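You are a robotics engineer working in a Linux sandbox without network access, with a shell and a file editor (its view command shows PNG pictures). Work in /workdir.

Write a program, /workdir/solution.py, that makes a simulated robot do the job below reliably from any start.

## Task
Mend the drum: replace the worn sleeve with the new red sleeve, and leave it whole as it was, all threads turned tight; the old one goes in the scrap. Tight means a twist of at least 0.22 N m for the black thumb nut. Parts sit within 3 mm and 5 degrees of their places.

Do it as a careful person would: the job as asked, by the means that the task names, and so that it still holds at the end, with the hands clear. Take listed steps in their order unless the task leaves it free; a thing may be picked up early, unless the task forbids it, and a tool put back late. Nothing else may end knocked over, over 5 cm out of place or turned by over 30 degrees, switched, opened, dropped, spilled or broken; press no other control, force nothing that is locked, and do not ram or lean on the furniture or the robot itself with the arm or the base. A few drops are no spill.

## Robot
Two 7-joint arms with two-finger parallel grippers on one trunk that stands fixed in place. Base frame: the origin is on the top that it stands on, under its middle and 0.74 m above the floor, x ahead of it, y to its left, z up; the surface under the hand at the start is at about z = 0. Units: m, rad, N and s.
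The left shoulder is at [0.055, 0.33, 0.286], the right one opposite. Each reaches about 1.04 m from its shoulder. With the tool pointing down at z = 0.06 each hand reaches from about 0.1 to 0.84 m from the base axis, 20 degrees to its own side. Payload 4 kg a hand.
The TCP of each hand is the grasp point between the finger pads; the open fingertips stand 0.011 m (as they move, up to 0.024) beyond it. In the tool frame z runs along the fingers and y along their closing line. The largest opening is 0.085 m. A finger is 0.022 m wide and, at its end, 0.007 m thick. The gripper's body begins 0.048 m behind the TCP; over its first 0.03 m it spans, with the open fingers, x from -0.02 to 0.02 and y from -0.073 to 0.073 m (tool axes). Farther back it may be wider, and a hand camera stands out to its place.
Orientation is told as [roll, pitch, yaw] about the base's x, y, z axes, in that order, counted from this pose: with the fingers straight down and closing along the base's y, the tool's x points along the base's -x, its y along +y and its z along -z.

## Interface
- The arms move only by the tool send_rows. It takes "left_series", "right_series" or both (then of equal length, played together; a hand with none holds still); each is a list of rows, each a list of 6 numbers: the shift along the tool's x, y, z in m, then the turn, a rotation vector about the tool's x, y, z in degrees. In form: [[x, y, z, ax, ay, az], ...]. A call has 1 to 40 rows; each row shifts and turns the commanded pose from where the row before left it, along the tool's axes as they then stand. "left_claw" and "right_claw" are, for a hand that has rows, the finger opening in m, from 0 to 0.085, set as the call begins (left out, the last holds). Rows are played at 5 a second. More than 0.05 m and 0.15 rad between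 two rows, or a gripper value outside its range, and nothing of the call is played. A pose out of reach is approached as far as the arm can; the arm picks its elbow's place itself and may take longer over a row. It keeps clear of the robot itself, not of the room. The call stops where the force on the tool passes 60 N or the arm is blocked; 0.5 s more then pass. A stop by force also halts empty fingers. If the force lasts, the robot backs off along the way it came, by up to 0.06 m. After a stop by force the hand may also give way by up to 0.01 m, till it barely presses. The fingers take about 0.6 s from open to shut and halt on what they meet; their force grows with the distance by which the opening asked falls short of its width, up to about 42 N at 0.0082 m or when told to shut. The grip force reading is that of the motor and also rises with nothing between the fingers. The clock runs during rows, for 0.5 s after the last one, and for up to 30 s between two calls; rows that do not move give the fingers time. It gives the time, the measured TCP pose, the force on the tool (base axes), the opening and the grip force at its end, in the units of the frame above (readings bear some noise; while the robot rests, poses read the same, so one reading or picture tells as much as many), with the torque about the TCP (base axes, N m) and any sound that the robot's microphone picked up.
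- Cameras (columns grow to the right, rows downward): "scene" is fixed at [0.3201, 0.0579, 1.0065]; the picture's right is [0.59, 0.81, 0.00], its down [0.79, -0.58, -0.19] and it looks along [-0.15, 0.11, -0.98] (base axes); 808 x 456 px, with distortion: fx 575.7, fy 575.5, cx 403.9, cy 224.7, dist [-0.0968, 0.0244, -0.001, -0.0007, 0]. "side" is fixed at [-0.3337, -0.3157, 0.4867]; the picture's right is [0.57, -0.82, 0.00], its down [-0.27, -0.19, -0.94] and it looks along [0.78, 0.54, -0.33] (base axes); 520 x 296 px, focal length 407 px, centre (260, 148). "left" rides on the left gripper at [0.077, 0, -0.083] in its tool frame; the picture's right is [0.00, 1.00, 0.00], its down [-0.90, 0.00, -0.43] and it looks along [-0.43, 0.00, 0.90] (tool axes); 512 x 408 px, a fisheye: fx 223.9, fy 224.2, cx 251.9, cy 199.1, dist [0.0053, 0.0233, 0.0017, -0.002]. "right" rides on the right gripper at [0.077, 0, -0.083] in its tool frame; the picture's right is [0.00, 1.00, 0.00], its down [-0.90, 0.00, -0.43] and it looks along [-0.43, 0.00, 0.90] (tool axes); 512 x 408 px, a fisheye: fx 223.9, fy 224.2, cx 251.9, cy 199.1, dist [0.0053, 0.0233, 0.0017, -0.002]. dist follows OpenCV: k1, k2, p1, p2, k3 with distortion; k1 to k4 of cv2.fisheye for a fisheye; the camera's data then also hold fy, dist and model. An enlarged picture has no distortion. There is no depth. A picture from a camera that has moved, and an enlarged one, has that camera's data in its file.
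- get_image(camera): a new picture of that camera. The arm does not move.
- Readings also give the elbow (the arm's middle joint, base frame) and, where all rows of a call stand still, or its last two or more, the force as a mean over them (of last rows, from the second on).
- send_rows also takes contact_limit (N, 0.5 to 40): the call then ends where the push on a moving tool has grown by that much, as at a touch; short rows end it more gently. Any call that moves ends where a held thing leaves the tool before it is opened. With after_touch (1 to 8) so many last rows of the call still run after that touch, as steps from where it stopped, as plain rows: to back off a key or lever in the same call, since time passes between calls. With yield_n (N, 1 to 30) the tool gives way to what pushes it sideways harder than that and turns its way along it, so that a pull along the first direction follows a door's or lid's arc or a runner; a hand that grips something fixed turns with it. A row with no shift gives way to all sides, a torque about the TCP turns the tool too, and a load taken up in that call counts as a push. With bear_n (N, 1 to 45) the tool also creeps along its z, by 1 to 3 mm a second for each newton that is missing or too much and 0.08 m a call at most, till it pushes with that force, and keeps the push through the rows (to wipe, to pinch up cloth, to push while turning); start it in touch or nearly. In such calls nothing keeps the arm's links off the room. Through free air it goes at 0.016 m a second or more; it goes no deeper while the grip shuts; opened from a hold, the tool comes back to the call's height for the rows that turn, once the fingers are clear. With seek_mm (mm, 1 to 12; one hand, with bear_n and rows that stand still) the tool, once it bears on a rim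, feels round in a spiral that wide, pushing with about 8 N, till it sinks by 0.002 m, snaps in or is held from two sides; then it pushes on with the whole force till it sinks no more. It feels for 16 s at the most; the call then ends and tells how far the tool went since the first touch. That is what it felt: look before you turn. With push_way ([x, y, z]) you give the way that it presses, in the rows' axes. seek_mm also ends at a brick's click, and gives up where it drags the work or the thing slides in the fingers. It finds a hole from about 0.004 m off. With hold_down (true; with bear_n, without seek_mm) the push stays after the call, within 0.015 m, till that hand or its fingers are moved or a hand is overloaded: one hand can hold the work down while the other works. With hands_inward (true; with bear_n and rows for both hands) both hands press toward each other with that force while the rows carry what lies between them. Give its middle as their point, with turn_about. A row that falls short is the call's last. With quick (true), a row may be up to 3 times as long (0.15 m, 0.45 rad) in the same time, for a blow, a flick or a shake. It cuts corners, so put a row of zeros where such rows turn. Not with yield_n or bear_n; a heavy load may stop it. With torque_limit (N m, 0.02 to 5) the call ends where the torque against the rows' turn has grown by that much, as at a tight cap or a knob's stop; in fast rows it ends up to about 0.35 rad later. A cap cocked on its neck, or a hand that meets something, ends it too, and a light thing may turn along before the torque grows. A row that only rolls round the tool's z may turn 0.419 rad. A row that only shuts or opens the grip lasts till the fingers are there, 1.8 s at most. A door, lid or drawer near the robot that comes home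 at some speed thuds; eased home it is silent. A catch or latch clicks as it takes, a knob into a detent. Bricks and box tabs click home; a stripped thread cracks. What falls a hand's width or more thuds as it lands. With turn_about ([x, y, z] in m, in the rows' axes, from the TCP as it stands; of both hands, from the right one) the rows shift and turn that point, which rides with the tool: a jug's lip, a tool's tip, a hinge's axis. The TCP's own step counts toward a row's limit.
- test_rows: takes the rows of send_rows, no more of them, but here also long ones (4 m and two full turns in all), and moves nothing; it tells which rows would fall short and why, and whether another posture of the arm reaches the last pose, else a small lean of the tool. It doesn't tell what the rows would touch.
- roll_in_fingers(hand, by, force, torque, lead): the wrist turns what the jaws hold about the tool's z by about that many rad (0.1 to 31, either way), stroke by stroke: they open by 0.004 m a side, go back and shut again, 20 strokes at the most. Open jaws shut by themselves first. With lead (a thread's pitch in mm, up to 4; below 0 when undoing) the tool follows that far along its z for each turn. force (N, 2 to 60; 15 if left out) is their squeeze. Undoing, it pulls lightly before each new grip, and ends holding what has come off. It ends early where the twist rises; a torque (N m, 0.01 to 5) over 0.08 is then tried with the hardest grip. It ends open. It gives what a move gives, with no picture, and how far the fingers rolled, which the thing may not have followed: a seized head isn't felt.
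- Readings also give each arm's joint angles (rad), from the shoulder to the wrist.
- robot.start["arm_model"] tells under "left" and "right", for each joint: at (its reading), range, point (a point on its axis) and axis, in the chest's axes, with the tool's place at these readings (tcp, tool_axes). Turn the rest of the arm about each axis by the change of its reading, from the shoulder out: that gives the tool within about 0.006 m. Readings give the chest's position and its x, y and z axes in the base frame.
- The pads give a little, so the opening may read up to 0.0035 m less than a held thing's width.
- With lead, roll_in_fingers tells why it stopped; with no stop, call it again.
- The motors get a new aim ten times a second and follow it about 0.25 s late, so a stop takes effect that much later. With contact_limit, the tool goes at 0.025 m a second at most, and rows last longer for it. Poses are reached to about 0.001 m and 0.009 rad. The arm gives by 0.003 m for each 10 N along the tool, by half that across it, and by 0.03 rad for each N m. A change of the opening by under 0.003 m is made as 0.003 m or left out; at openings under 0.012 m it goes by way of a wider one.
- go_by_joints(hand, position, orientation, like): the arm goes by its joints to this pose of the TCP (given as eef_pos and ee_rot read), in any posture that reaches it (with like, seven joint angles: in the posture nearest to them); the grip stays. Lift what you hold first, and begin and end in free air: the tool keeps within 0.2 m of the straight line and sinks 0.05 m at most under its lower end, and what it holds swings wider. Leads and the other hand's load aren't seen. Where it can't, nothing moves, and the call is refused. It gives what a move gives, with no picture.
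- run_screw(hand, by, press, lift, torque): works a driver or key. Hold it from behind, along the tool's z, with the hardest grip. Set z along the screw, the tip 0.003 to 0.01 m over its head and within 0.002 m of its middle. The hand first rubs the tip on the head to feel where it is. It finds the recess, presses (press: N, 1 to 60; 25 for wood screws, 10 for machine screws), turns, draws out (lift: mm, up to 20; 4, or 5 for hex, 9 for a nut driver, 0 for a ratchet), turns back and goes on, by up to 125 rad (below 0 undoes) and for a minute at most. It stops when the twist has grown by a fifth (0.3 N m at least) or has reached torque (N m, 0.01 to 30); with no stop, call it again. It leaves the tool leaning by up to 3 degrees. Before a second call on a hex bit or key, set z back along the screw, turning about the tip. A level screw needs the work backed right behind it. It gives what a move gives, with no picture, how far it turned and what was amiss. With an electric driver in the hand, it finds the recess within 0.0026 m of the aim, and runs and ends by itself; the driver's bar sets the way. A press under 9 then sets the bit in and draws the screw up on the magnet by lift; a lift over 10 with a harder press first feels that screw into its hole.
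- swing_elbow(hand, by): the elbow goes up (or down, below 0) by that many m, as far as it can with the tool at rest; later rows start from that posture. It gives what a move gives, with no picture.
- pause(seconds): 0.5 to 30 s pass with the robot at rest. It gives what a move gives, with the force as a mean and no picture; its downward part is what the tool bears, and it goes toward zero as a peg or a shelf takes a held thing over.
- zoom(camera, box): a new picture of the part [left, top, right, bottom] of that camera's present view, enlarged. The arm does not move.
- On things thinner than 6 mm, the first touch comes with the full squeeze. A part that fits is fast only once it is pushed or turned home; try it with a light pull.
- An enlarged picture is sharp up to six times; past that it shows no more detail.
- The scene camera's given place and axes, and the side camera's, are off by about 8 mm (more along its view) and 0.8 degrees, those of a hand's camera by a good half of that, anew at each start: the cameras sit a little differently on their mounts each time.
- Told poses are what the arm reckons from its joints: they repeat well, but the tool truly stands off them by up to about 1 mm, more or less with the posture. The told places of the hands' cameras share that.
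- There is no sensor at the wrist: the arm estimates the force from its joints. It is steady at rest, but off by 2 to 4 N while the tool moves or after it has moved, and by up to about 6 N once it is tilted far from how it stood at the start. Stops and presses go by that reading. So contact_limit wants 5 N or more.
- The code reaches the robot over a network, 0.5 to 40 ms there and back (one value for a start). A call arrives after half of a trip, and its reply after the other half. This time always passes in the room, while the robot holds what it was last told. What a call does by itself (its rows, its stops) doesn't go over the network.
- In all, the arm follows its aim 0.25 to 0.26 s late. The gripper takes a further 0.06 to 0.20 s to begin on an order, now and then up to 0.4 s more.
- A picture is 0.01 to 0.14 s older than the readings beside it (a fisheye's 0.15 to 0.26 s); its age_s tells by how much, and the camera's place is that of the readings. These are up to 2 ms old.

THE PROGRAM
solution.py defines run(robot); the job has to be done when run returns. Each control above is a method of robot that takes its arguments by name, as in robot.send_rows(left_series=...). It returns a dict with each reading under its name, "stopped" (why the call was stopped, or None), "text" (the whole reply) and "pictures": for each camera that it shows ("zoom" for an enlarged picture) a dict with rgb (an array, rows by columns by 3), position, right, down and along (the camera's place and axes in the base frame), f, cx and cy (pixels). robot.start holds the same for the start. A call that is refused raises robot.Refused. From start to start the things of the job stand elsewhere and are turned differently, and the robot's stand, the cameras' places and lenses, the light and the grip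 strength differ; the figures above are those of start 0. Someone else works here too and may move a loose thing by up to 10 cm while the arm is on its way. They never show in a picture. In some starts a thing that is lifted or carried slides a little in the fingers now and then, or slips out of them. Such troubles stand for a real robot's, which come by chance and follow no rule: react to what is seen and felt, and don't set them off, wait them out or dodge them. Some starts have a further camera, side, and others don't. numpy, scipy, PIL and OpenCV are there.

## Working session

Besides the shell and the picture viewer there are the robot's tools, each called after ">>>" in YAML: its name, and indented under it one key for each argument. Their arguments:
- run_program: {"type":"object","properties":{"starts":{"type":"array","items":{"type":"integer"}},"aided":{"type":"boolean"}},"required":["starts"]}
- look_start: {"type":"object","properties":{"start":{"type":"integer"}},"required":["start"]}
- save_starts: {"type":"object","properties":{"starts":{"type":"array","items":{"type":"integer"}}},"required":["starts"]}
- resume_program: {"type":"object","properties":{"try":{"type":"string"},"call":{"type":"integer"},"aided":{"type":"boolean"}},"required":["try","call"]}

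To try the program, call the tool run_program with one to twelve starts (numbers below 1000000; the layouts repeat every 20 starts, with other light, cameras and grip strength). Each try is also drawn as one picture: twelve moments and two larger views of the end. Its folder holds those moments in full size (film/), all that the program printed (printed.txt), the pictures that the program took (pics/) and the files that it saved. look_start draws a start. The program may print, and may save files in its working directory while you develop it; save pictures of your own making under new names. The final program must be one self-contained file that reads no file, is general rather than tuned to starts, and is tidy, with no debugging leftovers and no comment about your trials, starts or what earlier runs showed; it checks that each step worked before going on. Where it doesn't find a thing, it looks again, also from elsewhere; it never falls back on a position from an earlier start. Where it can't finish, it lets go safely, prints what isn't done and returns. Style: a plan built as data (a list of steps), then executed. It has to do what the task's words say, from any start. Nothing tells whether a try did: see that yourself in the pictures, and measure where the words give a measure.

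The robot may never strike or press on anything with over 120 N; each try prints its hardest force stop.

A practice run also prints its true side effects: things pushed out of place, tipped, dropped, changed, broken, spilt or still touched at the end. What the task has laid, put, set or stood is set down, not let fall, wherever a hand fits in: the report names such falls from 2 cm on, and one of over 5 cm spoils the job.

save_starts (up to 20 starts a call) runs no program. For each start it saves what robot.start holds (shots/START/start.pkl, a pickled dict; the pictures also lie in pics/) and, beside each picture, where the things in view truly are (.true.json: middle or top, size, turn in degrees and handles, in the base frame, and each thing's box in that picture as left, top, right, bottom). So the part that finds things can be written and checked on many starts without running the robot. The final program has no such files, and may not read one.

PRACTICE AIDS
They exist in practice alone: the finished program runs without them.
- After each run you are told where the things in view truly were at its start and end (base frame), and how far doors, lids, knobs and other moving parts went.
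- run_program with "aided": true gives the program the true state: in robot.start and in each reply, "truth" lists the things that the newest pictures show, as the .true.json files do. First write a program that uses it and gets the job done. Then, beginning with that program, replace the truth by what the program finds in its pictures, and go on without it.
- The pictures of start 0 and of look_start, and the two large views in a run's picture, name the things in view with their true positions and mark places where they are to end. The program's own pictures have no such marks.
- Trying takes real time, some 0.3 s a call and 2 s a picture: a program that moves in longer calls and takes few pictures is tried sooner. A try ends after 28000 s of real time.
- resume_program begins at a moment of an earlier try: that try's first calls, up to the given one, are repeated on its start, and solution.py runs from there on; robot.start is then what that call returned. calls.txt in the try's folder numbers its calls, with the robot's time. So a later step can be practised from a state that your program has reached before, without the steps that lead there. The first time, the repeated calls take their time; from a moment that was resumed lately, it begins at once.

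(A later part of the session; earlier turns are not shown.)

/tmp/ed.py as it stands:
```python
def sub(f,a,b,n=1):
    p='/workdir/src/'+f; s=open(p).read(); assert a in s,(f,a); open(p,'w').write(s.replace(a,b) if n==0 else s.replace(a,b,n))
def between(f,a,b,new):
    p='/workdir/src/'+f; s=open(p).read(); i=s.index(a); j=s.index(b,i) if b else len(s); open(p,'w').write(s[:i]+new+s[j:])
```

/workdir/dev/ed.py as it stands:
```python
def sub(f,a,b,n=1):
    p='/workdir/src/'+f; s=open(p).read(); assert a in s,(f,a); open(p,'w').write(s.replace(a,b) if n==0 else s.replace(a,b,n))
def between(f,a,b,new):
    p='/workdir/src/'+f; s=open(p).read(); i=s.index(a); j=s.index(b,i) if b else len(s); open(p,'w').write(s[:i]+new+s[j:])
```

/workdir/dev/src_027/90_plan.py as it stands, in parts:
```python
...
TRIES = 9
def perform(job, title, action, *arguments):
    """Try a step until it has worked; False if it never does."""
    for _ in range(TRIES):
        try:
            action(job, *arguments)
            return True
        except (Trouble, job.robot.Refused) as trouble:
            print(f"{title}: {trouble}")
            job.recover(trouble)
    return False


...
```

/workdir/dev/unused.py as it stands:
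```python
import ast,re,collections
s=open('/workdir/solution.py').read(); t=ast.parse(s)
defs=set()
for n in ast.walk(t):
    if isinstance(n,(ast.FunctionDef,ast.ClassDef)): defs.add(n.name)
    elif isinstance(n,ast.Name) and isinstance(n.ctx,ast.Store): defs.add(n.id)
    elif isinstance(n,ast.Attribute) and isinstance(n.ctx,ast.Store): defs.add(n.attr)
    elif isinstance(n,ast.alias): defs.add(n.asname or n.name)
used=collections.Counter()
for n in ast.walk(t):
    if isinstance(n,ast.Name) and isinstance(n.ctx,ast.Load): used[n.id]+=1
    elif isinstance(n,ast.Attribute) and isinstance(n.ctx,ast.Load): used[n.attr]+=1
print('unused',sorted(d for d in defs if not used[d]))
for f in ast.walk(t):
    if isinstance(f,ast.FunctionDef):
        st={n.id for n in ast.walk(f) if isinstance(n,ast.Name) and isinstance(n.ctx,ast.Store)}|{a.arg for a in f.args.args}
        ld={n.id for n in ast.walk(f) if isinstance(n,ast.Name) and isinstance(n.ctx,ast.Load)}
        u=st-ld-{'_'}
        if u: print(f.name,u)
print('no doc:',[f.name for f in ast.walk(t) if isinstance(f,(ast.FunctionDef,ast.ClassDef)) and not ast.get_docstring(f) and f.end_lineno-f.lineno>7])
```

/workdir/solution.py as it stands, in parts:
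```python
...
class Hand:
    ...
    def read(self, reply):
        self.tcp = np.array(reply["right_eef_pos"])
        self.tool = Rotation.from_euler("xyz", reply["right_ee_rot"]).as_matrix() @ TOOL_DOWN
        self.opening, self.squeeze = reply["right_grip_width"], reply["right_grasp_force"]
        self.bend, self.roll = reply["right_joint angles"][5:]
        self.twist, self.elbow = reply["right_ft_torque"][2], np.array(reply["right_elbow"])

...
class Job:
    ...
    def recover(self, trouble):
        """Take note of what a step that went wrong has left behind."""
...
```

>>> run_program:
  starts: [211,213,214,217,218,219,220,221,222,223,224,225]

```text
start 211: the program ran to its end; ended at 916 s after 424 calls; force stops 0; side effects: none; picture: runs/031_start211/film.png
truly, at the start (base frame, m): red sleeve middle [0.222, -0.141, 0.038], turned 99.0 degrees; clamp washer middle [0.202, -0.046, 0.107], turned -135.0 degrees; black thumb nut middle [0.202, -0.046, 0.125], turned -135.0 degrees; worn sleeve middle [0.202, -0.046, 0.062], turned -135.0 degrees; scrap top [0.257, 0.12, 0.004], turned -103.0 degrees; leaflet middle [0.362, -0.216, 0.133], turned -134.0 degrees; wide green sleeve middle [0.074, -0.23, 0.038], turned 45.0 degrees; scrap tray middle [0.257, 0.12, 0.015], turned -103.0 degrees
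truly, at the end (base frame, m): red sleeve middle [0.201, -0.046, 0.062], turned 100.0 degrees; clamp washer middle [0.201, -0.047, 0.107], turned -135.0 degrees; black thumb nut middle [0.202, -0.046, 0.125], turned 88.0 degrees; worn sleeve middle [0.259, 0.121, 0.042], turned -134.0 degrees; scrap top [0.257, 0.12, 0.004], turned -103.0 degrees; scrap tray middle [0.257, 0.12, 0.015], turned -103.0 degrees; leaflet middle [0.362, -0.216, 0.133], turned -134.0 degrees; wide green sleeve middle [0.074, -0.23, 0.038], turned 45.0 degrees
put the nut on its stud: the nut is no longer where it was
The nut is tightened to about 0.44 N m.
The drum has its new sleeve, and the worn one is in the scrap.
t 916.2 pics 88

start 213: the program ran to its end; ended at 884 s after 408 calls; force stops 0; side effects: none; picture: runs/031_start213/film.png
truly, at the start (base frame, m): red sleeve middle [0.054, -0.112, 0.038], turned -42.0 degrees; clamp washer middle [0.202, -0.046, 0.107], turned -135.0 degrees; black thumb nut middle [0.202, -0.046, 0.125], turned -135.0 degrees; worn sleeve middle [0.202, -0.046, 0.062], turned -135.0 degrees; scrap top [0.251, 0.153, 0.004], turned -160.0 degrees; leaflet middle [0.36, -0.134, 0.133], turned -143.0 degrees; scrap tray middle [0.251, 0.153, 0.015], turned -160.0 degrees
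truly, at the end (base frame, m): red sleeve middle [0.201, -0.045, 0.062], turned 18.0 degrees; clamp washer middle [0.202, -0.046, 0.107], turned -105.0 degrees; black thumb nut middle [0.202, -0.046, 0.125], turned -150.0 degrees; worn sleeve middle [0.252, 0.155, 0.042], turned -136.0 degrees; scrap top [0.251, 0.153, 0.004], turned -160.0 degrees; leaflet middle [0.36, -0.134, 0.133], turned -143.0 degrees; scrap tray middle [0.251, 0.153, 0.015], turned -160.0 degrees; wide green sleeve middle [0.074, -0.23, 0.038], turned 45.0 degrees
The nut is tightened to about 0.44 N m.
The drum has its new sleeve, and the worn one is in the scrap.
t 884.0 pics 78

start 214: the program ran to its end; ended at 944 s after 445 calls; force stops 0; side effects: none; picture: runs/031_start214/film.png
truly, at the start (base frame, m): red sleeve middle [0.174, -0.159, 0.038], turned -133.0 degrees; clamp washer middle [0.202, -0.046, 0.107], turned -135.0 degrees; black thumb nut middle [0.202, -0.046, 0.125], turned -135.0 degrees; worn sleeve middle [0.202, -0.046, 0.062], turned -135.0 degrees; scrap top [0.232, 0.12, 0.004], turned -119.0 degrees; leaflet middle [0.42, -0.14, 0.133], turned -132.0 degrees; scrap tray middle [0.232, 0.12, 0.015], turned -119.0 degrees; wide green sleeve middle [0.074, -0.23, 0.038], turned 45.0 degrees
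truly, at the end (base frame, m): red sleeve middle [0.202, -0.046, 0.062], turned -133.0 degrees; clamp washer middle [0.202, -0.046, 0.107], turned -150.0 degrees; black thumb nut middle [0.202, -0.046, 0.125], turned -168.0 degrees; worn sleeve middle [0.231, 0.12, 0.042], turned -134.0 degrees; scrap top [0.232, 0.12, 0.004], turned -119.0 degrees; scrap tray middle [0.232, 0.12, 0.015], turned -119.0 degrees; leaflet middle [0.42, -0.14, 0.133], turned -132.0 degrees; wide green sleeve middle [0.074, -0.23, 0.038], turned 45.0 degrees
set the nut aside: stopped in row 9 (right hand): the held thing left the tool; the commanded pose is now the measured one
The nut is tightened to about 0.46 N m.
The drum has its new sleeve, and the worn one is in the scrap.
t 943.7 pics 91

start 217: the program ran to its end; ended at 1162 s after 583 calls; force stops 0; side effects: none; picture: runs/031_start217/film.png
truly, at the start (base frame, m): red sleeve middle [0.09, -0.064, 0.038], turned -152.0 degrees; clamp washer middle [0.202, -0.046, 0.107], turned -135.0 degrees; black thumb nut middle [0.202, -0.046, 0.125], turned -135.0 degrees; worn sleeve middle [0.202, -0.046, 0.062], turned -135.0 degrees; scrap top [0.332, 0.115, 0.004], turned -126.0 degrees; leaflet middle [0.351, -0.199, 0.133], turned -132.0 degrees; scrap tray middle [0.332, 0.115, 0.015], turned -126.0 degrees
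truly, at the end (base frame, m): red sleeve middle [0.202, -0.046, 0.062], turned -150.0 degrees; clamp washer middle [0.202, -0.046, 0.107], turned -120.0 degrees; black thumb nut middle [0.202, -0.046, 0.125], turned 69.0 degrees; worn sleeve middle [0.332, 0.115, 0.042], turned -135.0 degrees; scrap top [0.332, 0.115, 0.004], turned -126.0 degrees; leaflet middle [0.351, -0.199, 0.133], turned -132.0 degrees; scrap tray middle [0.332, 0.115, 0.015], turned -126.0 degrees; wide green sleeve middle [0.074, -0.23, 0.038], turned 45.0 degrees
set the nut aside: stopped in row 18 (right hand): the held thing left the tool; the commanded pose is now the measured one
set the washer aside: stopped in row 7 (right hand): the held thing left the tool; the commanded pose is now the measured one
slide the red sleeve on: the red sleeve is no longer where it was
put the washer back: stopped in row 5 (right hand): the held thing left the tool; the commanded pose is now the measured one
put the washer back: stopped in row 6 (right hand): the held thing left the tool; the commanded pose is now the measured one
The nut is tightened to about 0.50 N m.
The drum has its new sleeve, and the worn one is in the scrap.
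t 1161.6 pics 140

start 218: the program ran to its end; ended at 891 s after 404 calls; force stops 0; side effects: none; picture: runs/031_start218/film.png
truly, at the start (base frame, m): red sleeve middle [0.232, 0.014, 0.038], turned 40.0 degrees; clamp washer middle [0.275, 0.11, 0.107], turned -90.0 degrees; black thumb nut middle [0.275, 0.11, 0.125], turned -90.0 degrees; worn sleeve middle [0.275, 0.11, 0.062], turned -90.0 degrees; scrap top [0.21, 0.259, 0.004], turned -94.0 degrees; leaflet middle [0.5, 0.032, 0.133], turned -89.0 degrees; wide green sleeve middle [0.315, -0.11, 0.038], turned 90.0 degrees; scrap tray middle [0.21, 0.259, 0.015], turned -94.0 degrees; red cone ring middle [0.315, -0.27, 0.012], turned -90.0 degrees; domed knob middle [0.245, -0.27, 0.016], turned 90.0 degrees
truly, at the end (base frame, m): red sleeve middle [0.275, 0.111, 0.062], turned 41.0 degrees; clamp washer middle [0.275, 0.11, 0.107], turned -150.0 degrees; black thumb nut middle [0.275, 0.11, 0.125], turned 124.0 degrees; worn sleeve middle [0.211, 0.261, 0.042], turned -90.0 degrees; scrap top [0.21, 0.259, 0.004], turned -94.0 degrees; wide green sleeve middle [0.315, -0.11, 0.038], turned 90.0 degrees; leaflet middle [0.5, 0.032, 0.133], turned -89.0 degrees; scrap tray middle [0.21, 0.259, 0.015], turned -94.0 degrees; domed knob middle [0.245, -0.27, 0.016], turned 90.0 degrees
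The nut is tightened to about 0.42 N m.
The drum has its new sleeve, and the worn one is in the scrap.
t 891.3 pics 78

start 219: the program ran to its end; ended at 890 s after 400 calls; force stops 0; side effects: none; picture: runs/031_start219/film.png
truly, at the start (base frame, m): red sleeve middle [0.404, 0.238, 0.038], turned -14.0 degrees; clamp washer middle [0.375, 0.11, 0.107], turned -90.0 degrees; black thumb nut middle [0.375, 0.11, 0.125], turned -90.0 degrees; worn sleeve middle [0.375, 0.11, 0.062], turned -90.0 degrees; scrap top [0.282, 0.299, 0.004], turned -79.0 degrees; leaflet middle [0.576, 0.028, 0.133], turned -89.0 degrees; wide green sleeve middle [0.415, -0.11, 0.038], turned 90.0 degrees; scrap tray middle [0.282, 0.299, 0.015], turned -79.0 degrees; red cone ring middle [0.415, -0.27, 0.012], turned -90.0 degrees
truly, at the end (base frame, m): red sleeve middle [0.375, 0.11, 0.062], turned -60.0 degrees; clamp washer middle [0.375, 0.11, 0.107], turned -75.0 degrees; black thumb nut middle [0.375, 0.11, 0.125], turned 109.0 degrees; worn sleeve middle [0.28, 0.301, 0.042], turned -44.0 degrees; scrap top [0.282, 0.299, 0.004], turned -79.0 degrees; wide green sleeve middle [0.415, -0.11, 0.038], turned 90.0 degrees; scrap tray middle [0.282, 0.299, 0.015], turned -79.0 degrees; leaflet middle [0.576, 0.028, 0.133], turned -89.0 degrees
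The nut is tightened to about 0.43 N m.
The drum has its new sleeve, and the worn one is in the scrap.
t 889.7 pics 78

start 220: the program ran to its end; ended at 938 s after 439 calls; force stops 0; side effects: none; picture: runs/031_start220/film.png
truly, at the start (base frame, m): red sleeve middle [0.267, -0.014, 0.038], turned -16.0 degrees; clamp washer middle [0.325, 0.16, 0.107], turned -90.0 degrees; black thumb nut middle [0.325, 0.16, 0.125], turned -90.0 degrees; worn sleeve middle [0.325, 0.16, 0.062], turned -90.0 degrees; scrap top [0.276, 0.341, 0.004], turned -98.0 degrees; scrap tray middle [0.276, 0.341, 0.015], turned -98.0 degrees; leaflet middle [0.558, 0.075, 0.133], turned -94.0 degrees; wide green sleeve middle [0.365, -0.06, 0.038], turned 90.0 degrees; red cone ring middle [0.365, -0.22, 0.012], turned -90.0 degrees
truly, at the end (base frame, m): red sleeve middle [0.326, 0.16, 0.062], turned -16.0 degrees; clamp washer middle [0.325, 0.161, 0.107], turned -90.0 degrees; black thumb nut middle [0.325, 0.16, 0.125], turned -78.0 degrees; worn sleeve middle [0.275, 0.341, 0.042], turned -61.0 degrees; scrap top [0.276, 0.341, 0.004], turned -98.0 degrees; wide green sleeve middle [0.365, -0.06, 0.038], turned 90.0 degrees; domed knob middle [0.295, -0.22, 0.016], turned 90.0 degrees; leaflet middle [0.558, 0.075, 0.133], turned -94.0 degrees; red cone ring middle [0.365, -0.22, 0.012], turned -90.0 degrees
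put the washer back: the washer is no longer where it was
The nut is tightened to about 0.47 N m.
The drum has its new sleeve, and the worn one is in the scrap.
t 937.5 pics 88

start 221: the program ran to its end; ended at 953 s after 452 calls; force stops 0; side effects: none; picture: runs/031_start221/film.png
truly, at the start (base frame, m): red sleeve middle [0.306, -0.016, 0.038], turned -146.0 degrees; clamp washer middle [0.325, 0.11, 0.107], turned -90.0 degrees; black thumb nut middle [0.325, 0.11, 0.125], turned -90.0 degrees; worn sleeve middle [0.325, 0.11, 0.062], turned -90.0 degrees; scrap top [0.379, 0.298, 0.004], turned -91.0 degrees; scrap tray middle [0.379, 0.298, 0.015], turned -91.0 degrees; wide green sleeve middle [0.365, -0.11, 0.038], turned 90.0 degrees; leaflet middle [0.566, 0.143, 0.133], turned -87.0 degrees; red cone ring middle [0.365, -0.27, 0.012], turned -90.0 degrees; domed knob middle [0.295, -0.27, 0.016], turned 90.0 degrees
truly, at the end (base frame, m): red sleeve middle [0.325, 0.109, 0.062], turned -146.0 degrees; clamp washer middle [0.324, 0.11, 0.107], turned -78.0 degrees; black thumb nut middle [0.325, 0.11, 0.125], turned -56.0 degrees; worn sleeve middle [0.38, 0.3, 0.042], turned -75.0 degrees; scrap top [0.379, 0.298, 0.004], turned -91.0 degrees; wide green sleeve middle [0.365, -0.11, 0.038], turned 90.0 degrees; leaflet middle [0.566, 0.143, 0.133], turned -87.0 degrees; domed knob middle [0.295, -0.27, 0.016], turned 90.0 degrees
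slide the red sleeve on: stopped in row 14 (right hand): the held thing left the tool; the commanded pose is now the measured one
put the washer back: the washer is no longer where it was
The nut is tightened to about 0.46 N m.
The drum has its new sleeve, and the worn one is in the scrap.
t 953.4 pics 99

start 222: the program ran to its end; ended at 955 s after 440 calls; force stops 0; side effects: none; picture: runs/031_start222/film.png
truly, at the start (base frame, m): red sleeve middle [0.261, -0.033, 0.038], turned 10.0 degrees; clamp washer middle [0.275, 0.11, 0.107], turned -90.0 degrees; black thumb nut middle [0.275, 0.11, 0.125], turned -90.0 degrees; worn sleeve middle [0.275, 0.11, 0.062], turned -90.0 degrees; scrap top [0.194, 0.262, 0.004], turned -81.0 degrees; leaflet middle [0.469, 0.046, 0.133], turned -93.0 degrees; wide green sleeve middle [0.315, -0.11, 0.038], turned 90.0 degrees; red cone ring middle [0.315, -0.27, 0.012], turned -90.0 degrees; domed knob middle [0.245, -0.27, 0.016], turned 90.0 degrees; scrap tray middle [0.194, 0.262, 0.015], turned -81.0 degrees; label barrel middle [0.315, -0.34, 0.015], turned -90.0 degrees
truly, at the end (base frame, m): red sleeve middle [0.275, 0.11, 0.062], turned 85.0 degrees; clamp washer middle [0.275, 0.11, 0.107], turned -82.0 degrees; black thumb nut middle [0.275, 0.11, 0.125], turned -5.0 degrees; worn sleeve middle [0.194, 0.26, 0.042], turned -150.0 degrees; scrap top [0.194, 0.262, 0.004], turned -81.0 degrees; wide green sleeve middle [0.315, -0.11, 0.038], turned 90.0 degrees; leaflet middle [0.469, 0.046, 0.133], turned -93.0 degrees; scrap tray middle [0.194, 0.262, 0.015], turned -81.0 degrees; domed knob middle [0.245, -0.27, 0.016], turned 90.0 degrees
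set the nut aside: stopped in row 8 (right hand): the held thing left the tool; the commanded pose is now the measured one
The nut is tightened to about 0.42 N m.
The drum has its new sleeve, and the worn one is in the scrap.
t 955.2 pics 92

start 223: the program ran to its end; ended at 877 s after 410 calls; force stops 0; side effects: none; picture: runs/031_start223/film.png
truly, at the start (base frame, m): red sleeve middle [0.389, -0.017, 0.038], turned -15.0 degrees; clamp washer middle [0.375, 0.11, 0.107], turned -90.0 degrees; black thumb nut middle [0.375, 0.11, 0.125], turned -90.0 degrees; worn sleeve middle [0.375, 0.11, 0.062], turned -90.0 degrees; scrap top [0.303, 0.306, 0.004], turned -53.0 degrees; leaflet middle [0.599, 0.048, 0.133], turned -89.0 degrees; wide green sleeve middle [0.415, -0.11, 0.038], turned 90.0 degrees; scrap tray middle [0.303, 0.306, 0.015], turned -53.0 degrees; red cone ring middle [0.415, -0.27, 0.012], turned -90.0 degrees; domed knob middle [0.345, -0.27, 0.016], turned 90.0 degrees
truly, at the end (base frame, m): red sleeve middle [0.376, 0.11, 0.062], turned -15.0 degrees; clamp washer middle [0.375, 0.109, 0.107], turned -90.0 degrees; black thumb nut middle [0.375, 0.11, 0.125], turned -52.0 degrees; worn sleeve middle [0.304, 0.306, 0.042], turned -90.0 degrees; scrap top [0.303, 0.306, 0.004], turned -53.0 degrees; wide green sleeve middle [0.415, -0.11, 0.038], turned 90.0 degrees; scrap tray middle [0.303, 0.306, 0.015], turned -53.0 degrees
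The nut is tightened to about 0.42 N m.
The drum has its new sleeve, and the worn one is in the scrap.
t 877.2 pics 78

start 224: the program ran to its end; ended at 912 s after 415 calls; force stops 0; side effects: none; picture: runs/031_start224/film.png
truly, at the start (base frame, m): red sleeve middle [0.339, -0.034, 0.038], turned 134.0 degrees; clamp washer middle [0.325, 0.11, 0.107], turned -90.0 degrees; black thumb nut middle [0.325, 0.11, 0.125], turned -90.0 degrees; worn sleeve middle [0.325, 0.11, 0.062], turned -90.0 degrees; scrap top [0.242, 0.279, 0.004], turned -54.0 degrees; wide green sleeve middle [0.365, -0.11, 0.038], turned 90.0 degrees; leaflet middle [0.568, 0.13, 0.133], turned -92.0 degrees; red cone ring middle [0.365, -0.27, 0.012], turned -90.0 degrees; scrap tray middle [0.242, 0.279, 0.015], turned -54.0 degrees; domed knob middle [0.295, -0.27, 0.016], turned 90.0 degrees; label barrel middle [0.365, -0.34, 0.015], turned -90.0 degrees; brown foot ring middle [0.295, -0.34, 0.011], turned -90.0 degrees
truly, at the end (base frame, m): red sleeve middle [0.325, 0.11, 0.062], turned 139.0 degrees; clamp washer middle [0.325, 0.11, 0.107], turned -25.0 degrees; black thumb nut middle [0.325, 0.11, 0.125], turned -79.0 degrees; worn sleeve middle [0.241, 0.28, 0.042], turned -90.0 degrees; scrap top [0.242, 0.279, 0.004], turned -54.0 degrees; wide green sleeve middle [0.365, -0.11, 0.038], turned 90.0 degrees; scrap tray middle [0.242, 0.279, 0.015], turned -54.0 degrees; leaflet middle [0.568, 0.13, 0.133], turned -92.0 degrees; domed knob middle [0.295, -0.27, 0.016], turned 90.0 degrees
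The nut is tightened to about 0.46 N m.
The drum has its new sleeve, and the worn one is in the scrap.
t 912.3 pics 78

start 225: the program ran to its end; ended at 904 s after 416 calls; force stops 0; side effects: none; picture: runs/031_start225/film.png
truly, at the start (base frame, m): red sleeve middle [0.324, -0.038, 0.038], turned 106.0 degrees; clamp washer middle [0.375, 0.16, 0.107], turned -90.0 degrees; black thumb nut middle [0.375, 0.16, 0.125], turned -90.0 degrees; worn sleeve middle [0.375, 0.16, 0.062], turned -90.0 degrees; scrap top [0.382, 0.339, 0.004], turned -71.0 degrees; wide green sleeve middle [0.415, -0.06, 0.038], turned 90.0 degrees; scrap tray middle [0.382, 0.339, 0.015], turned -71.0 degrees; leaflet middle [0.572, 0.075, 0.133], turned -90.0 degrees; domed knob middle [0.345, -0.22, 0.016], turned 90.0 degrees; red cone ring middle [0.415, -0.22, 0.012], turned -90.0 degrees; label barrel middle [0.415, -0.29, 0.015], turned -90.0 degrees; brown foot ring middle [0.345, -0.29, 0.011], turned -90.0 degrees
truly, at the end (base frame, m): red sleeve middle [0.375, 0.161, 0.062], turned 136.0 degrees; clamp washer middle [0.375, 0.161, 0.107], turned -90.0 degrees; black thumb nut middle [0.375, 0.16, 0.125], turned -34.0 degrees; worn sleeve middle [0.38, 0.339, 0.042], turned -90.0 degrees; scrap top [0.382, 0.339, 0.004], turned -71.0 degrees; wide green sleeve middle [0.415, -0.06, 0.038], turned 90.0 degrees; domed knob middle [0.345, -0.22, 0.016], turned 90.0 degrees; leaflet middle [0.572, 0.075, 0.133], turned -90.0 degrees
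The nut is tightened to about 0.44 N m.
The drum has its new sleeve, and the worn one is in the scrap.
t 904.1 pics 78
```

```bash
cd /workdir && for r in 031_start217 031_start214 031_start221 031_start222; do echo "== $r"; grep -B4 "TROUBLE Slipped" runs/$r/log.txt | grep -v "TROUBLE\|landing\|^--" | sed 's/   */ /g; s/\[ /[/g; s/ el [-0-9. ]*/ /' | cut -c1-135; grep "examine" runs/$r/log.txt | sed 's/   */ /g' | cut -c1-120; done
```

```text
== 031_start217
 322.6 #132 send 9 pos [180.3 84. 192.6] F [2.1 1.1 1.1] Tz 0.06 w 34.0 g 35 
 322.6 gauge nut pic 26 q 0.85 hold [-0.5 -0.5 15.8] tilt -0.2 world [179.7 84.7 176.8] foot 165.2
 322.6 still_there on the bench True
 326.7 #135 send 28 pos [182.8 84.4 110. ] F [1.2 -0.1 1.1] Tz 0.16 w 0.0 g 25 limit=10 stopped in row 18 (right hand): the held thing 
 413.0 #187 send 3 pos [200. -45.6 124. ] F [0.8 2.1 2.2] Tz 0.11 w 58.5 g 0 
 414.7 #188 send 5 pos [200.3 -45.8 123.7] F [1.1 1.8 1.9] Tz 0.08 w 42.8 g 28 _claw=0.0349 
 414.7 gauge washer pic 46 q 0.79 hold [-0.4 -0.9 16.8] tilt -0.1 world [199.4 -45.4 106.9] foot 99.8
 416.6 #190 send 16 pos [200.1 -46.4 152.9] F [0.9 0. 1.4] Tz 0.01 w 34.0 g 0 limit=15 stopped in row 7 (right hand): the held thing le
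 653.0 #335 send 3 pos [189.6 80.4 24.1] F [0.2 0.2 0.3] Tz 0.11 w 58.5 g 0 
 654.7 #336 send 5 pos [189.6 80.4 24.1] F [0.5 0.1 0.6] Tz 0.1 w 41.7 g 22 _claw=0.0349 
 654.7 gauge washer pic 95 q 0.80 hold [0.3 -0.8 17.3] tilt 0.0 world [189.3 81.1 6.8] foot -0.2
 656.2 #338 send 16 pos [189.5 80.5 73.6] F [1.8 0.6 2.1] Tz -0.02 w 35.2 g 0 stopped in row 5 (right hand): the held thing left the to
 706.8 #367 send 3 pos [191.1 82.6 23.9] F [0.6 0.4 0.7] Tz 0.0 w 58.0 g 0 
 708.5 #368 send 5 pos [191.1 82.6 24. ] F [0.7 0.5 1. ] Tz -0.04 w 42.8 g 28 _claw=0.0349 
 708.5 gauge washer pic 106 q 0.81 hold [-2. -0.9 16.8] tilt 0.1 world [189.3 81.4 7.2] foot 0.2
 710.2 #370 send 16 pos [190.1 82.3 82.9] F [1.9 -0.2 1.9] Tz 0.09 w 34.0 g 0 stopped in row 6 (right hand): the held thing left the to
 67.7 examine red sleeve pic 22 q 0.86 world [ 88.8 -63.3 37.6] tilt 0.4 [ 90. -60. 0.]
 360.1 examine nut pic 36 q 0.79 world [186.4 82.2 11.6] tilt 0.3 [190. 80. 0.]
 445.8 examine washer pic 54 q 0.35 NONE [ 525. -375. 0.]
 449.2 examine washer pic 55 q 0.35 NONE [ 540. -415. 0.]
 458.2 examine washer pic 58 q 0.76 world [199.6 -45.3 107.4] tilt 0.2 [200.2 -46. 0. ]
 577.2 examine red sleeve pic 84 q 0.87 world [ 45.4 -118.5 37.6] tilt 0.2 [ 50. -115. 0.]
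 688.6 examine washer pic 104 q 0.73 world [190.3 82.4 9.4] tilt 6.6 [190. 80. 0.]
 742.1 examine washer pic 115 q 0.74 world [186.9 83. 8.9] tilt 5.0 [190. 80. 0.]
1156.5 examine worn sleeve pic 140 q 0.83 world [330.9 114.6 41.6] tilt 0.3 [330.2 114.9 41.7]
== 031_start214
 340.8 == set the nut aside
 343.8 #147 send 10 pos [295.1 21.4 191.5] F [-0.7 1.4 -1.2] Tz 0.12 w 32.9 g 33 
 345.8 #148 send 10 pos [368. 74. 191.1] F [-1. 1.5 -0.4] Tz -0.05 w 0.0 g 27 stopped in row 9 (right hand): the held thing left the to
 77.7 examine red sleeve pic 22 q 0.82 world [ 173.3 -159.9 38.1] tilt 1.5 [ 170. -160. 0.]
 372.3 examine nut pic 35 q 0.64 world [351.1 64.3 11.8] tilt 1.6 [355. 65. 0.]
 938.4 examine worn sleeve pic 91 q 0.84 world [229.9 119.3 41.6] tilt 0.2 [230.6 120.1 42.1]
== 031_start221
 418.3 #193 send 3 pos [308.3 -14.6 68.5] F [-0.6 1.4 0.2] Tz 0.13 w 58.5 g 0 
 420.2 #194 send 5 pos [308.3 -14.7 68.6] F [-0.5 1.4 0.1] Tz 0.12 w 41.6 g 10 _claw=0.039 
 420.2 gauge red sleeve pic 48 q 0.89 hold [-0.6 -1. 30.6] tilt 0.7 world [307.8 -13.6 38. ] foot 0.3
 423.7 #196 send 16 pos [307.9 -15.1 227.6] F [-0.9 1.3 -1.7] Tz -0.22 w 38.5 g 0 stopped in row 14 (right hand): the held thing left t
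 67.1 examine red sleeve pic 22 q 0.85 world [307.2 -15.2 37.6] tilt 0.4 [310. -15. 0.]
 451.7 examine red sleeve pic 57 q 0.85 world [307.6 -14.5 37.6] tilt 0.4 [310. -15. 0.]
 542.7 examine washer pic 74 q 0.73 world [253. 110.3 10.4] tilt 9.4 [250. 110. 0.]
 949.2 examine worn sleeve pic 99 q 0.86 world [380.1 300.2 41.6] tilt 0.3 [380.6 300.7 42.3]
== 031_start222
 341.6 #138 send 9 pos [144.4 105. 192.5] F [2. -1.9 1.9] Tz 0.0 w 33.6 g 38 
 341.6 gauge nut pic 26 q 0.86 hold [0. 0.9 15.4] tilt 0.3 world [144.9 104.2 177.1] foot 165.6
 341.6 still_there on the bench True
 343.8 #141 send 28 pos [144.4 106.2 158. ] F [1. -2.3 3.3] Tz 0.07 w 12.5 g 2 limit=10 stopped in row 8 (right hand): the held thing l
 68.0 examine red sleeve pic 22 q 0.79 world [264. -33.4 37.6] tilt 0.3 [265. -35. 0.]
 375.2 examine nut pic 36 q 0.68 world [144.9 105.3 11.5] tilt 0.2 [145. 105. 0.]
 950.0 examine worn sleeve pic 92 q 0.80 world [194.5 259.1 41.6] tilt 0.3 [194.4 260.4 41.4]
```

View /workdir/runs/031_start217/film.png

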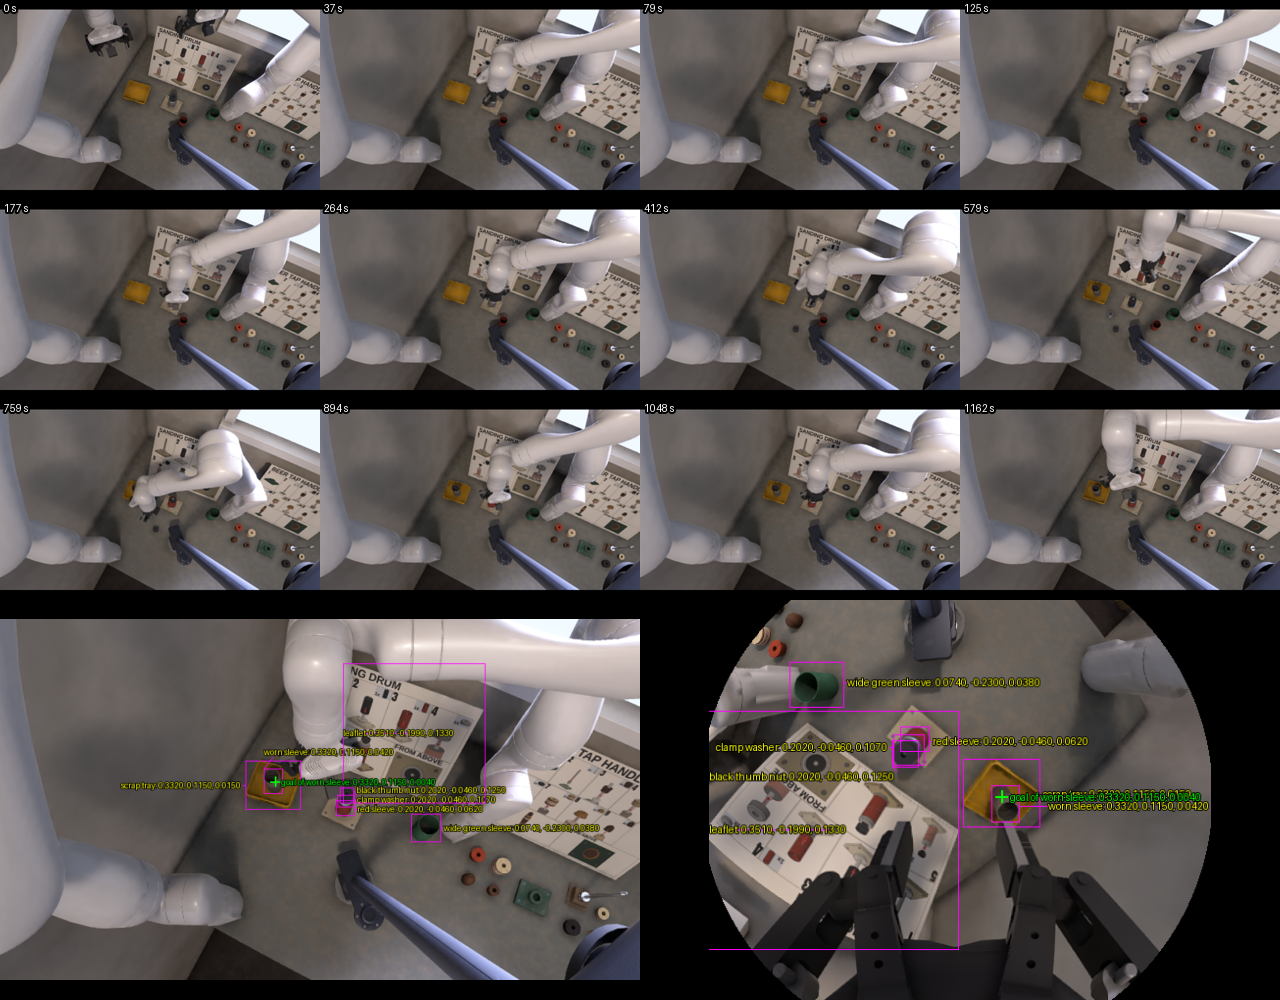

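```bash
cd /workdir && python - <<'E'
exec(open('/workdir/dev/ed.py').read())
sub('90_plan.py','''    for _ in range(TRIES):
''','''    setbacks = (Trouble, job.robot.Refused, np.linalg.LinAlgError)
    for _ in range(TRIES):
''')
sub('90_plan.py','''        except (Trouble, job.robot.Refused) as trouble:
            print(f"{title}: {trouble}")
            job.recover(trouble)
''','''        except setbacks as trouble:
            print(f"{title}: {trouble}")
            with suppress(*setbacks):
                job.recover(trouble)
''')
E
./mk.sh && python dev/unused.py; awk 'length>118' solution.py | wc -l; grep -n -i "truth\|open(\|debug\|practice\|trial\|start [0-9]\|pickle\|json" solution.py; grep -n "#" solution.py | cut -c1-130; tail -30 solution.py; cp solution.py dev/final_candidate.py; md5sum solution.py
```

```text
1542 solution.py
unused ['_', 'run']
__init__ {'self'}
footprint {'self'}
no doc: ['Tray', 'project', '__init__', '__init__', '__init__']
0
71:# ---------------------------------------------------------------- the parts
170:    seat: float       # the height at which its foot comes to rest when it is slid on
171:    entry: float      # the height from which down it fits closely
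172:    bite: float       # from its middle along its axis to where the pads take it
173:    squeeze: float    # by how much less than its width the fingers are told to open to hold it
175:    endwise: bool = False                            # whether it is taken by its ends instead of its sides
176:    misses: list = field(default_factory=list)       # where it was thought to be but was not
177:    bad_grips: list = field(default_factory=list)    # the grips that have failed since it was last held
194:# ---------------------------------------------------------------- pictures
301:# ---------------------------------------------------------------- fitting parts to pictures
422:# ---------------------------------------------------------------- the bench as a whole
585:# ---------------------------------------------------------------- the arms
749:# ---------------------------------------------------------------- choosing how to hold and set down
762:    pose: Pose          # the part's pose that goes with it
763:    clear: float        # the height of the TCP at which part and fingers pass over the drum
862:# ---------------------------------------------------------------- the job
900:    # ---- getting about
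927:    # ---- looking
1086:    # ---- the space on the bench
1127:    # ---- taking hold
1241:    # ---- setting down
1376:    # ---- the thread
1458:    # ---- ending
1500:# ---------------------------------------------------------------- the plan
    ("screw the nut down", Job.run_down),
    ("tighten the nut", Job.tighten),
    ("check the scrap", Job.check_scrap),
    ("take the hand away", Job.withdraw),
]
TRIES = 9


def perform(job, title, action, *arguments):
    """Try a step until it has worked; False if it never does."""
    setbacks = (Trouble, job.robot.Refused, np.linalg.LinAlgError)
    for _ in range(TRIES):
        try:
            action(job, *arguments)
            return True
        except setbacks as trouble:
            print(f"{title}: {trouble}")
            with suppress(*setbacks):
                job.recover(trouble)
    return False


def run(robot):
    job = Job(robot)
    for index, step in enumerate(PLAN):
        if not perform(job, *step):
            perform(job, "let go safely", Job.give_up)
            print("Not done: " + "; ".join(title for title, *_ in PLAN[index:]))
            return
    print("The drum has its new sleeve, and the worn one is in the scrap.")
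41bfab663ece6f25719dcbf55a190819  solution.py
```

>>> run_program:
  starts: [5000,5021,5042,5063,5084,5105,5126,5147,5168,5189]

```text
start 5000: the program ran to its end; ended at 927 s after 434 calls; force stops 0; side effects: none; picture: runs/032_start5000/film.png
truly, at the start (base frame, m): red sleeve middle [0.267, -0.014, 0.038], turned -16.0 degrees; clamp washer middle [0.325, 0.16, 0.107], turned -90.0 degrees; black thumb nut middle [0.325, 0.16, 0.125], turned -90.0 degrees; worn sleeve middle [0.325, 0.16, 0.062], turned -90.0 degrees; scrap top [0.276, 0.341, 0.004], turned -98.0 degrees; leaflet middle [0.558, 0.075, 0.133], turned -94.0 degrees; wide green sleeve middle [0.365, -0.06, 0.038], turned 90.0 degrees; scrap tray middle [0.276, 0.341, 0.015], turned -98.0 degrees; red cone ring middle [0.365, -0.22, 0.012], turned -90.0 degrees; domed knob middle [0.295, -0.22, 0.016], turned 90.0 degrees
truly, at the end (base frame, m): red sleeve middle [0.324, 0.16, 0.062], turned -17.0 degrees; clamp washer middle [0.325, 0.161, 0.107], turned -89.0 degrees; black thumb nut middle [0.325, 0.16, 0.125], turned 21.0 degrees; worn sleeve middle [0.275, 0.344, 0.042], turned -75.0 degrees; scrap top [0.276, 0.341, 0.004], turned -98.0 degrees; wide green sleeve middle [0.365, -0.06, 0.038], turned 90.0 degrees; domed knob middle [0.295, -0.22, 0.016], turned 90.0 degrees; leaflet middle [0.558, 0.075, 0.133], turned -94.0 degrees; red cone ring middle [0.365, -0.22, 0.012], turned -90.0 degrees
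put the washer back: the washer is no longer where it was
The nut is tightened to about 0.43 N m.
The drum has its new sleeve, and the worn one is in the scrap.

start 5021: the program ran to its end; ended at 882 s after 400 calls; force stops 0; side effects: none; picture: runs/032_start5021/film.png
truly, at the start (base frame, m): red sleeve middle [0.306, -0.016, 0.038], turned -146.0 degrees; clamp washer middle [0.325, 0.11, 0.107], turned -90.0 degrees; black thumb nut middle [0.325, 0.11, 0.125], turned -90.0 degrees; worn sleeve middle [0.325, 0.11, 0.062], turned -90.0 degrees; scrap top [0.379, 0.298, 0.004], turned -91.0 degrees; scrap tray middle [0.379, 0.298, 0.015], turned -91.0 degrees; wide green sleeve middle [0.365, -0.11, 0.038], turned 90.0 degrees; leaflet middle [0.566, 0.143, 0.133], turned -86.0 degrees; red cone ring middle [0.365, -0.27, 0.012], turned -90.0 degrees
truly, at the end (base frame, m): red sleeve middle [0.325, 0.11, 0.062], turned -146.0 degrees; clamp washer middle [0.325, 0.11, 0.107], turned -135.0 degrees; black thumb nut middle [0.325, 0.11, 0.125], turned 124.0 degrees; worn sleeve middle [0.38, 0.299, 0.042], turned -75.0 degrees; scrap top [0.379, 0.298, 0.004], turned -91.0 degrees; wide green sleeve middle [0.365, -0.11, 0.038], turned 90.0 degrees; domed knob middle [0.295, -0.27, 0.016], turned 90.0 degrees; leaflet middle [0.566, 0.143, 0.133], turned -86.0 degrees
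The nut is tightened to about 0.45 N m.
The drum has its new sleeve, and the worn one is in the scrap.

start 5042: the program ran to its end; ended at 936 s after 431 calls; force stops 0; side effects: none; picture: runs/032_start5042/film.png
truly, at the start (base frame, m): red sleeve middle [0.261, -0.033, 0.038], turned 10.0 degrees; clamp washer middle [0.275, 0.11, 0.107], turned -90.0 degrees; black thumb nut middle [0.275, 0.11, 0.125], turned -90.0 degrees; worn sleeve middle [0.275, 0.11, 0.062], turned -90.0 degrees; scrap top [0.194, 0.262, 0.004], turned -81.0 degrees; leaflet middle [0.469, 0.046, 0.133], turned -93.0 degrees; wide green sleeve middle [0.315, -0.11, 0.038], turned 90.0 degrees; scrap tray middle [0.194, 0.262, 0.015], turned -81.0 degrees; red cone ring middle [0.315, -0.27, 0.012], turned -90.0 degrees; domed knob middle [0.245, -0.27, 0.016], turned 90.0 degrees
truly, at the end (base frame, m): red sleeve middle [0.275, 0.109, 0.062], turned 56.0 degrees; clamp washer middle [0.275, 0.111, 0.107], turned -62.0 degrees; black thumb nut middle [0.275, 0.11, 0.125], turned 116.0 degrees; worn sleeve middle [0.195, 0.266, 0.042], turned -120.0 degrees; scrap top [0.194, 0.262, 0.004], turned -81.0 degrees; wide green sleeve middle [0.315, -0.11, 0.038], turned 90.0 degrees; leaflet middle [0.469, 0.046, 0.133], turned -93.0 degrees; scrap tray middle [0.194, 0.262, 0.015], turned -81.0 degrees; domed knob middle [0.245, -0.27, 0.016], turned 90.0 degrees
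put the washer back: the washer is not in the fingers
The nut is tightened to about 0.46 N m.
The drum has its new sleeve, and the worn one is in the scrap.

start 5063: the program ran to its end; ended at 908 s after 419 calls; force stops 0; side effects: none; picture: runs/032_start5063/film.png
truly, at the start (base frame, m): red sleeve middle [0.389, -0.017, 0.038], turned -15.0 degrees; clamp washer middle [0.375, 0.11, 0.107], turned -90.0 degrees; black thumb nut middle [0.375, 0.11, 0.125], turned -90.0 degrees; worn sleeve middle [0.375, 0.11, 0.062], turned -90.0 degrees; scrap top [0.303, 0.306, 0.004], turned -53.0 degrees; scrap tray middle [0.303, 0.306, 0.015], turned -53.0 degrees; wide green sleeve middle [0.415, -0.11, 0.038], turned 90.0 degrees; leaflet middle [0.599, 0.048, 0.133], turned -89.0 degrees
truly, at the end (base frame, m): red sleeve middle [0.376, 0.11, 0.062], turned -16.0 degrees; clamp washer middle [0.376, 0.11, 0.107], turned -95.0 degrees; black thumb nut middle [0.375, 0.11, 0.125], turned -85.0 degrees; worn sleeve middle [0.306, 0.306, 0.042], turned -90.0 degrees; scrap top [0.303, 0.306, 0.004], turned -53.0 degrees; wide green sleeve middle [0.415, -0.11, 0.038], turned 90.0 degrees; scrap tray middle [0.303, 0.306, 0.015], turned -53.0 degrees
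The nut is tightened to about 0.45 N m.
The drum has its new sleeve, and the worn one is in the scrap.

start 5084: the program ran to its end; ended at 870 s after 401 calls; force stops 0; side effects: none; picture: runs/032_start5084/film.png
truly, at the start (base frame, m): red sleeve middle [0.339, -0.034, 0.038], turned 134.0 degrees; clamp washer middle [0.325, 0.11, 0.107], turned -90.0 degrees; black thumb nut middle [0.325, 0.11, 0.125], turned -90.0 degrees; worn sleeve middle [0.325, 0.11, 0.062], turned -90.0 degrees; scrap top [0.242, 0.279, 0.004], turned -54.0 degrees; scrap tray middle [0.242, 0.279, 0.015], turned -54.0 degrees; leaflet middle [0.568, 0.13, 0.133], turned -92.0 degrees; wide green sleeve middle [0.365, -0.11, 0.038], turned 90.0 degrees; red cone ring middle [0.365, -0.27, 0.012], turned -90.0 degrees
truly, at the end (base frame, m): red sleeve middle [0.325, 0.111, 0.062], turned 135.0 degrees; clamp washer middle [0.325, 0.11, 0.107], turned -89.0 degrees; black thumb nut middle [0.325, 0.11, 0.125], turned -66.0 degrees; worn sleeve middle [0.241, 0.281, 0.042], turned -90.0 degrees; scrap top [0.242, 0.279, 0.004], turned -54.0 degrees; wide green sleeve middle [0.365, -0.11, 0.038], turned 90.0 degrees; scrap tray middle [0.242, 0.279, 0.015], turned -54.0 degrees; domed knob middle [0.295, -0.27, 0.016], turned 90.0 degrees; leaflet middle [0.568, 0.13, 0.133], turned -92.0 degrees
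The nut is tightened to about 0.47 N m.
The drum has its new sleeve, and the worn one is in the scrap.

start 5105: the program ran to its end; ended at 872 s after 401 calls; force stops 0; side effects: none; picture: runs/032_start5105/film.png
truly, at the start (base frame, m): red sleeve middle [0.324, -0.037, 0.038], turned 106.0 degrees; clamp washer middle [0.375, 0.16, 0.107], turned -90.0 degrees; black thumb nut middle [0.375, 0.16, 0.125], turned -90.0 degrees; worn sleeve middle [0.375, 0.16, 0.062], turned -90.0 degrees; scrap top [0.382, 0.339, 0.004], turned -71.0 degrees; wide green sleeve middle [0.415, -0.06, 0.038], turned 90.0 degrees; leaflet middle [0.572, 0.075, 0.133], turned -89.0 degrees; scrap tray middle [0.382, 0.339, 0.015], turned -71.0 degrees; domed knob middle [0.345, -0.22, 0.016], turned 90.0 degrees; red cone ring middle [0.415, -0.22, 0.012], turned -90.0 degrees; label barrel middle [0.415, -0.29, 0.015], turned -90.0 degrees
truly, at the end (base frame, m): red sleeve middle [0.375, 0.16, 0.062], turned 137.0 degrees; clamp washer middle [0.375, 0.16, 0.107], turned -90.0 degrees; black thumb nut middle [0.375, 0.16, 0.125], turned 104.0 degrees; worn sleeve middle [0.385, 0.34, 0.042], turned -90.0 degrees; scrap top [0.382, 0.339, 0.004], turned -71.0 degrees; wide green sleeve middle [0.415, -0.06, 0.038], turned 90.0 degrees; domed knob middle [0.345, -0.22, 0.016], turned 90.0 degrees; leaflet middle [0.572, 0.075, 0.133], turned -89.0 degrees
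The nut is tightened to about 0.43 N m.
The drum has its new sleeve, and the worn one is in the scrap.

start 5126: the program ran to its end; ended at 966 s after 460 calls; force stops 0; side effects: none; picture: runs/032_start5126/film.png
truly, at the start (base frame, m): red sleeve middle [0.257, 0.042, 0.038], turned 23.0 degrees; clamp washer middle [0.375, 0.11, 0.107], turned -90.0 degrees; black thumb nut middle [0.375, 0.11, 0.125], turned -90.0 degrees; worn sleeve middle [0.375, 0.11, 0.062], turned -90.0 degrees; scrap top [0.317, 0.258, 0.004], turned -78.0 degrees; leaflet middle [0.573, 0.015, 0.133], turned -89.0 degrees; wide green sleeve middle [0.415, -0.11, 0.038], turned 90.0 degrees; scrap tray middle [0.317, 0.258, 0.015], turned -78.0 degrees; domed knob middle [0.345, -0.27, 0.016], turned 90.0 degrees; red cone ring middle [0.415, -0.27, 0.012], turned -90.0 degrees
truly, at the end (base frame, m): red sleeve middle [0.375, 0.11, 0.062], turned 55.0 degrees; clamp washer middle [0.375, 0.11, 0.107], turned -45.0 degrees; black thumb nut middle [0.375, 0.11, 0.125], turned -12.0 degrees; worn sleeve middle [0.321, 0.256, 0.042], turned -90.0 degrees; scrap top [0.317, 0.258, 0.004], turned -78.0 degrees; wide green sleeve middle [0.415, -0.11, 0.038], turned 90.0 degrees; scrap tray middle [0.317, 0.258, 0.015], turned -78.0 degrees; leaflet middle [0.573, 0.015, 0.133], turned -89.0 degrees
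slide the red sleeve on: the red sleeve is no longer where it was
The nut is tightened to about 0.38 N m.
The drum has its new sleeve, and the worn one is in the scrap.

start 5147: the program ran to its end; ended at 895 s after 410 calls; force stops 0; side effects: none; picture: runs/032_start5147/film.png
truly, at the start (base frame, m): red sleeve middle [0.36, 0.003, 0.038], turned -40.0 degrees; clamp washer middle [0.325, 0.11, 0.107], turned -90.0 degrees; black thumb nut middle [0.325, 0.11, 0.125], turned -90.0 degrees; worn sleeve middle [0.325, 0.11, 0.062], turned -90.0 degrees; scrap top [0.254, 0.247, 0.004], turned -89.0 degrees; leaflet middle [0.556, 0.037, 0.133], turned -93.0 degrees; wide green sleeve middle [0.365, -0.11, 0.038], turned 90.0 degrees; scrap tray middle [0.254, 0.247, 0.015], turned -89.0 degrees; red cone ring middle [0.365, -0.27, 0.012], turned -90.0 degrees; domed knob middle [0.295, -0.27, 0.016], turned 90.0 degrees
truly, at the end (base frame, m): red sleeve middle [0.324, 0.111, 0.062], turned -26.0 degrees; clamp washer middle [0.325, 0.11, 0.107], turned 0.0 degrees; black thumb nut middle [0.325, 0.11, 0.125], turned -69.0 degrees; worn sleeve middle [0.257, 0.251, 0.042], turned -88.0 degrees; scrap top [0.254, 0.247, 0.004], turned -89.0 degrees; wide green sleeve middle [0.365, -0.11, 0.038], turned 90.0 degrees; scrap tray middle [0.254, 0.247, 0.015], turned -89.0 degrees; leaflet middle [0.556, 0.037, 0.133], turned -93.0 degrees; domed knob middle [0.295, -0.27, 0.016], turned 90.0 degrees
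The nut is tightened to about 0.43 N m.
The drum has its new sleeve, and the worn one is in the scrap.

start 5168: the program ran to its end; ended at 936 s after 436 calls; force stops 0; side effects: none; picture: runs/032_start5168/film.png
truly, at the start (base frame, m): red sleeve middle [0.245, 0.163, 0.038], turned 160.0 degrees; clamp washer middle [0.325, 0.11, 0.107], turned -90.0 degrees; black thumb nut middle [0.325, 0.11, 0.125], turned -90.0 degrees; worn sleeve middle [0.325, 0.11, 0.062], turned -90.0 degrees; scrap top [0.383, 0.285, 0.004], turned -78.0 degrees; wide green sleeve middle [0.365, -0.11, 0.038], turned 90.0 degrees; leaflet middle [0.575, 0.096, 0.133], turned -89.0 degrees; scrap tray middle [0.383, 0.285, 0.015], turned -78.0 degrees; red cone ring middle [0.365, -0.27, 0.012], turned -90.0 degrees; domed knob middle [0.295, -0.27, 0.016], turned 90.0 degrees; label barrel middle [0.365, -0.34, 0.015], turned -90.0 degrees
truly, at the end (base frame, m): red sleeve middle [0.326, 0.111, 0.062], turned 160.0 degrees; clamp washer middle [0.324, 0.11, 0.107], turned -86.0 degrees; black thumb nut middle [0.325, 0.11, 0.125], turned 115.0 degrees; worn sleeve middle [0.385, 0.285, 0.042], turned -120.0 degrees; scrap top [0.383, 0.285, 0.004], turned -78.0 degrees; wide green sleeve middle [0.365, -0.11, 0.038], turned 90.0 degrees; domed knob middle [0.295, -0.27, 0.016], turned 90.0 degrees; leaflet middle [0.575, 0.096, 0.133], turned -89.0 degrees
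put the washer back: the washer is no longer where it was
The nut is tightened to about 0.44 N m.
The drum has its new sleeve, and the worn one is in the scrap.

start 5189: the program ran to its end; ended at 892 s after 404 calls; force stops 0; side effects: none; picture: runs/032_start5189/film.png
truly, at the start (base frame, m): red sleeve middle [0.241, -0.092, 0.038], turned -67.0 degrees; clamp washer middle [0.375, 0.11, 0.107], turned -90.0 degrees; black thumb nut middle [0.375, 0.11, 0.125], turned -90.0 degrees; worn sleeve middle [0.375, 0.11, 0.062], turned -90.0 degrees; scrap top [0.301, 0.288, 0.004], turned -75.0 degrees; leaflet middle [0.62, 0.168, 0.133], turned -87.0 degrees; scrap tray middle [0.301, 0.288, 0.015], turned -75.0 degrees; wide green sleeve middle [0.415, -0.11, 0.038], turned 90.0 degrees
truly, at the end (base frame, m): red sleeve middle [0.374, 0.111, 0.062], turned -67.0 degrees; clamp washer middle [0.375, 0.11, 0.107], turned -105.0 degrees; black thumb nut middle [0.375, 0.11, 0.125], turned 138.0 degrees; worn sleeve middle [0.302, 0.29, 0.042], turned -90.0 degrees; scrap top [0.301, 0.288, 0.004], turned -75.0 degrees; wide green sleeve middle [0.415, -0.11, 0.038], turned 90.0 degrees; scrap tray middle [0.301, 0.288, 0.015], turned -75.0 degrees
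The nut is tightened to about 0.44 N m.
The drum has its new sleeve, and the worn one is in the scrap.
```

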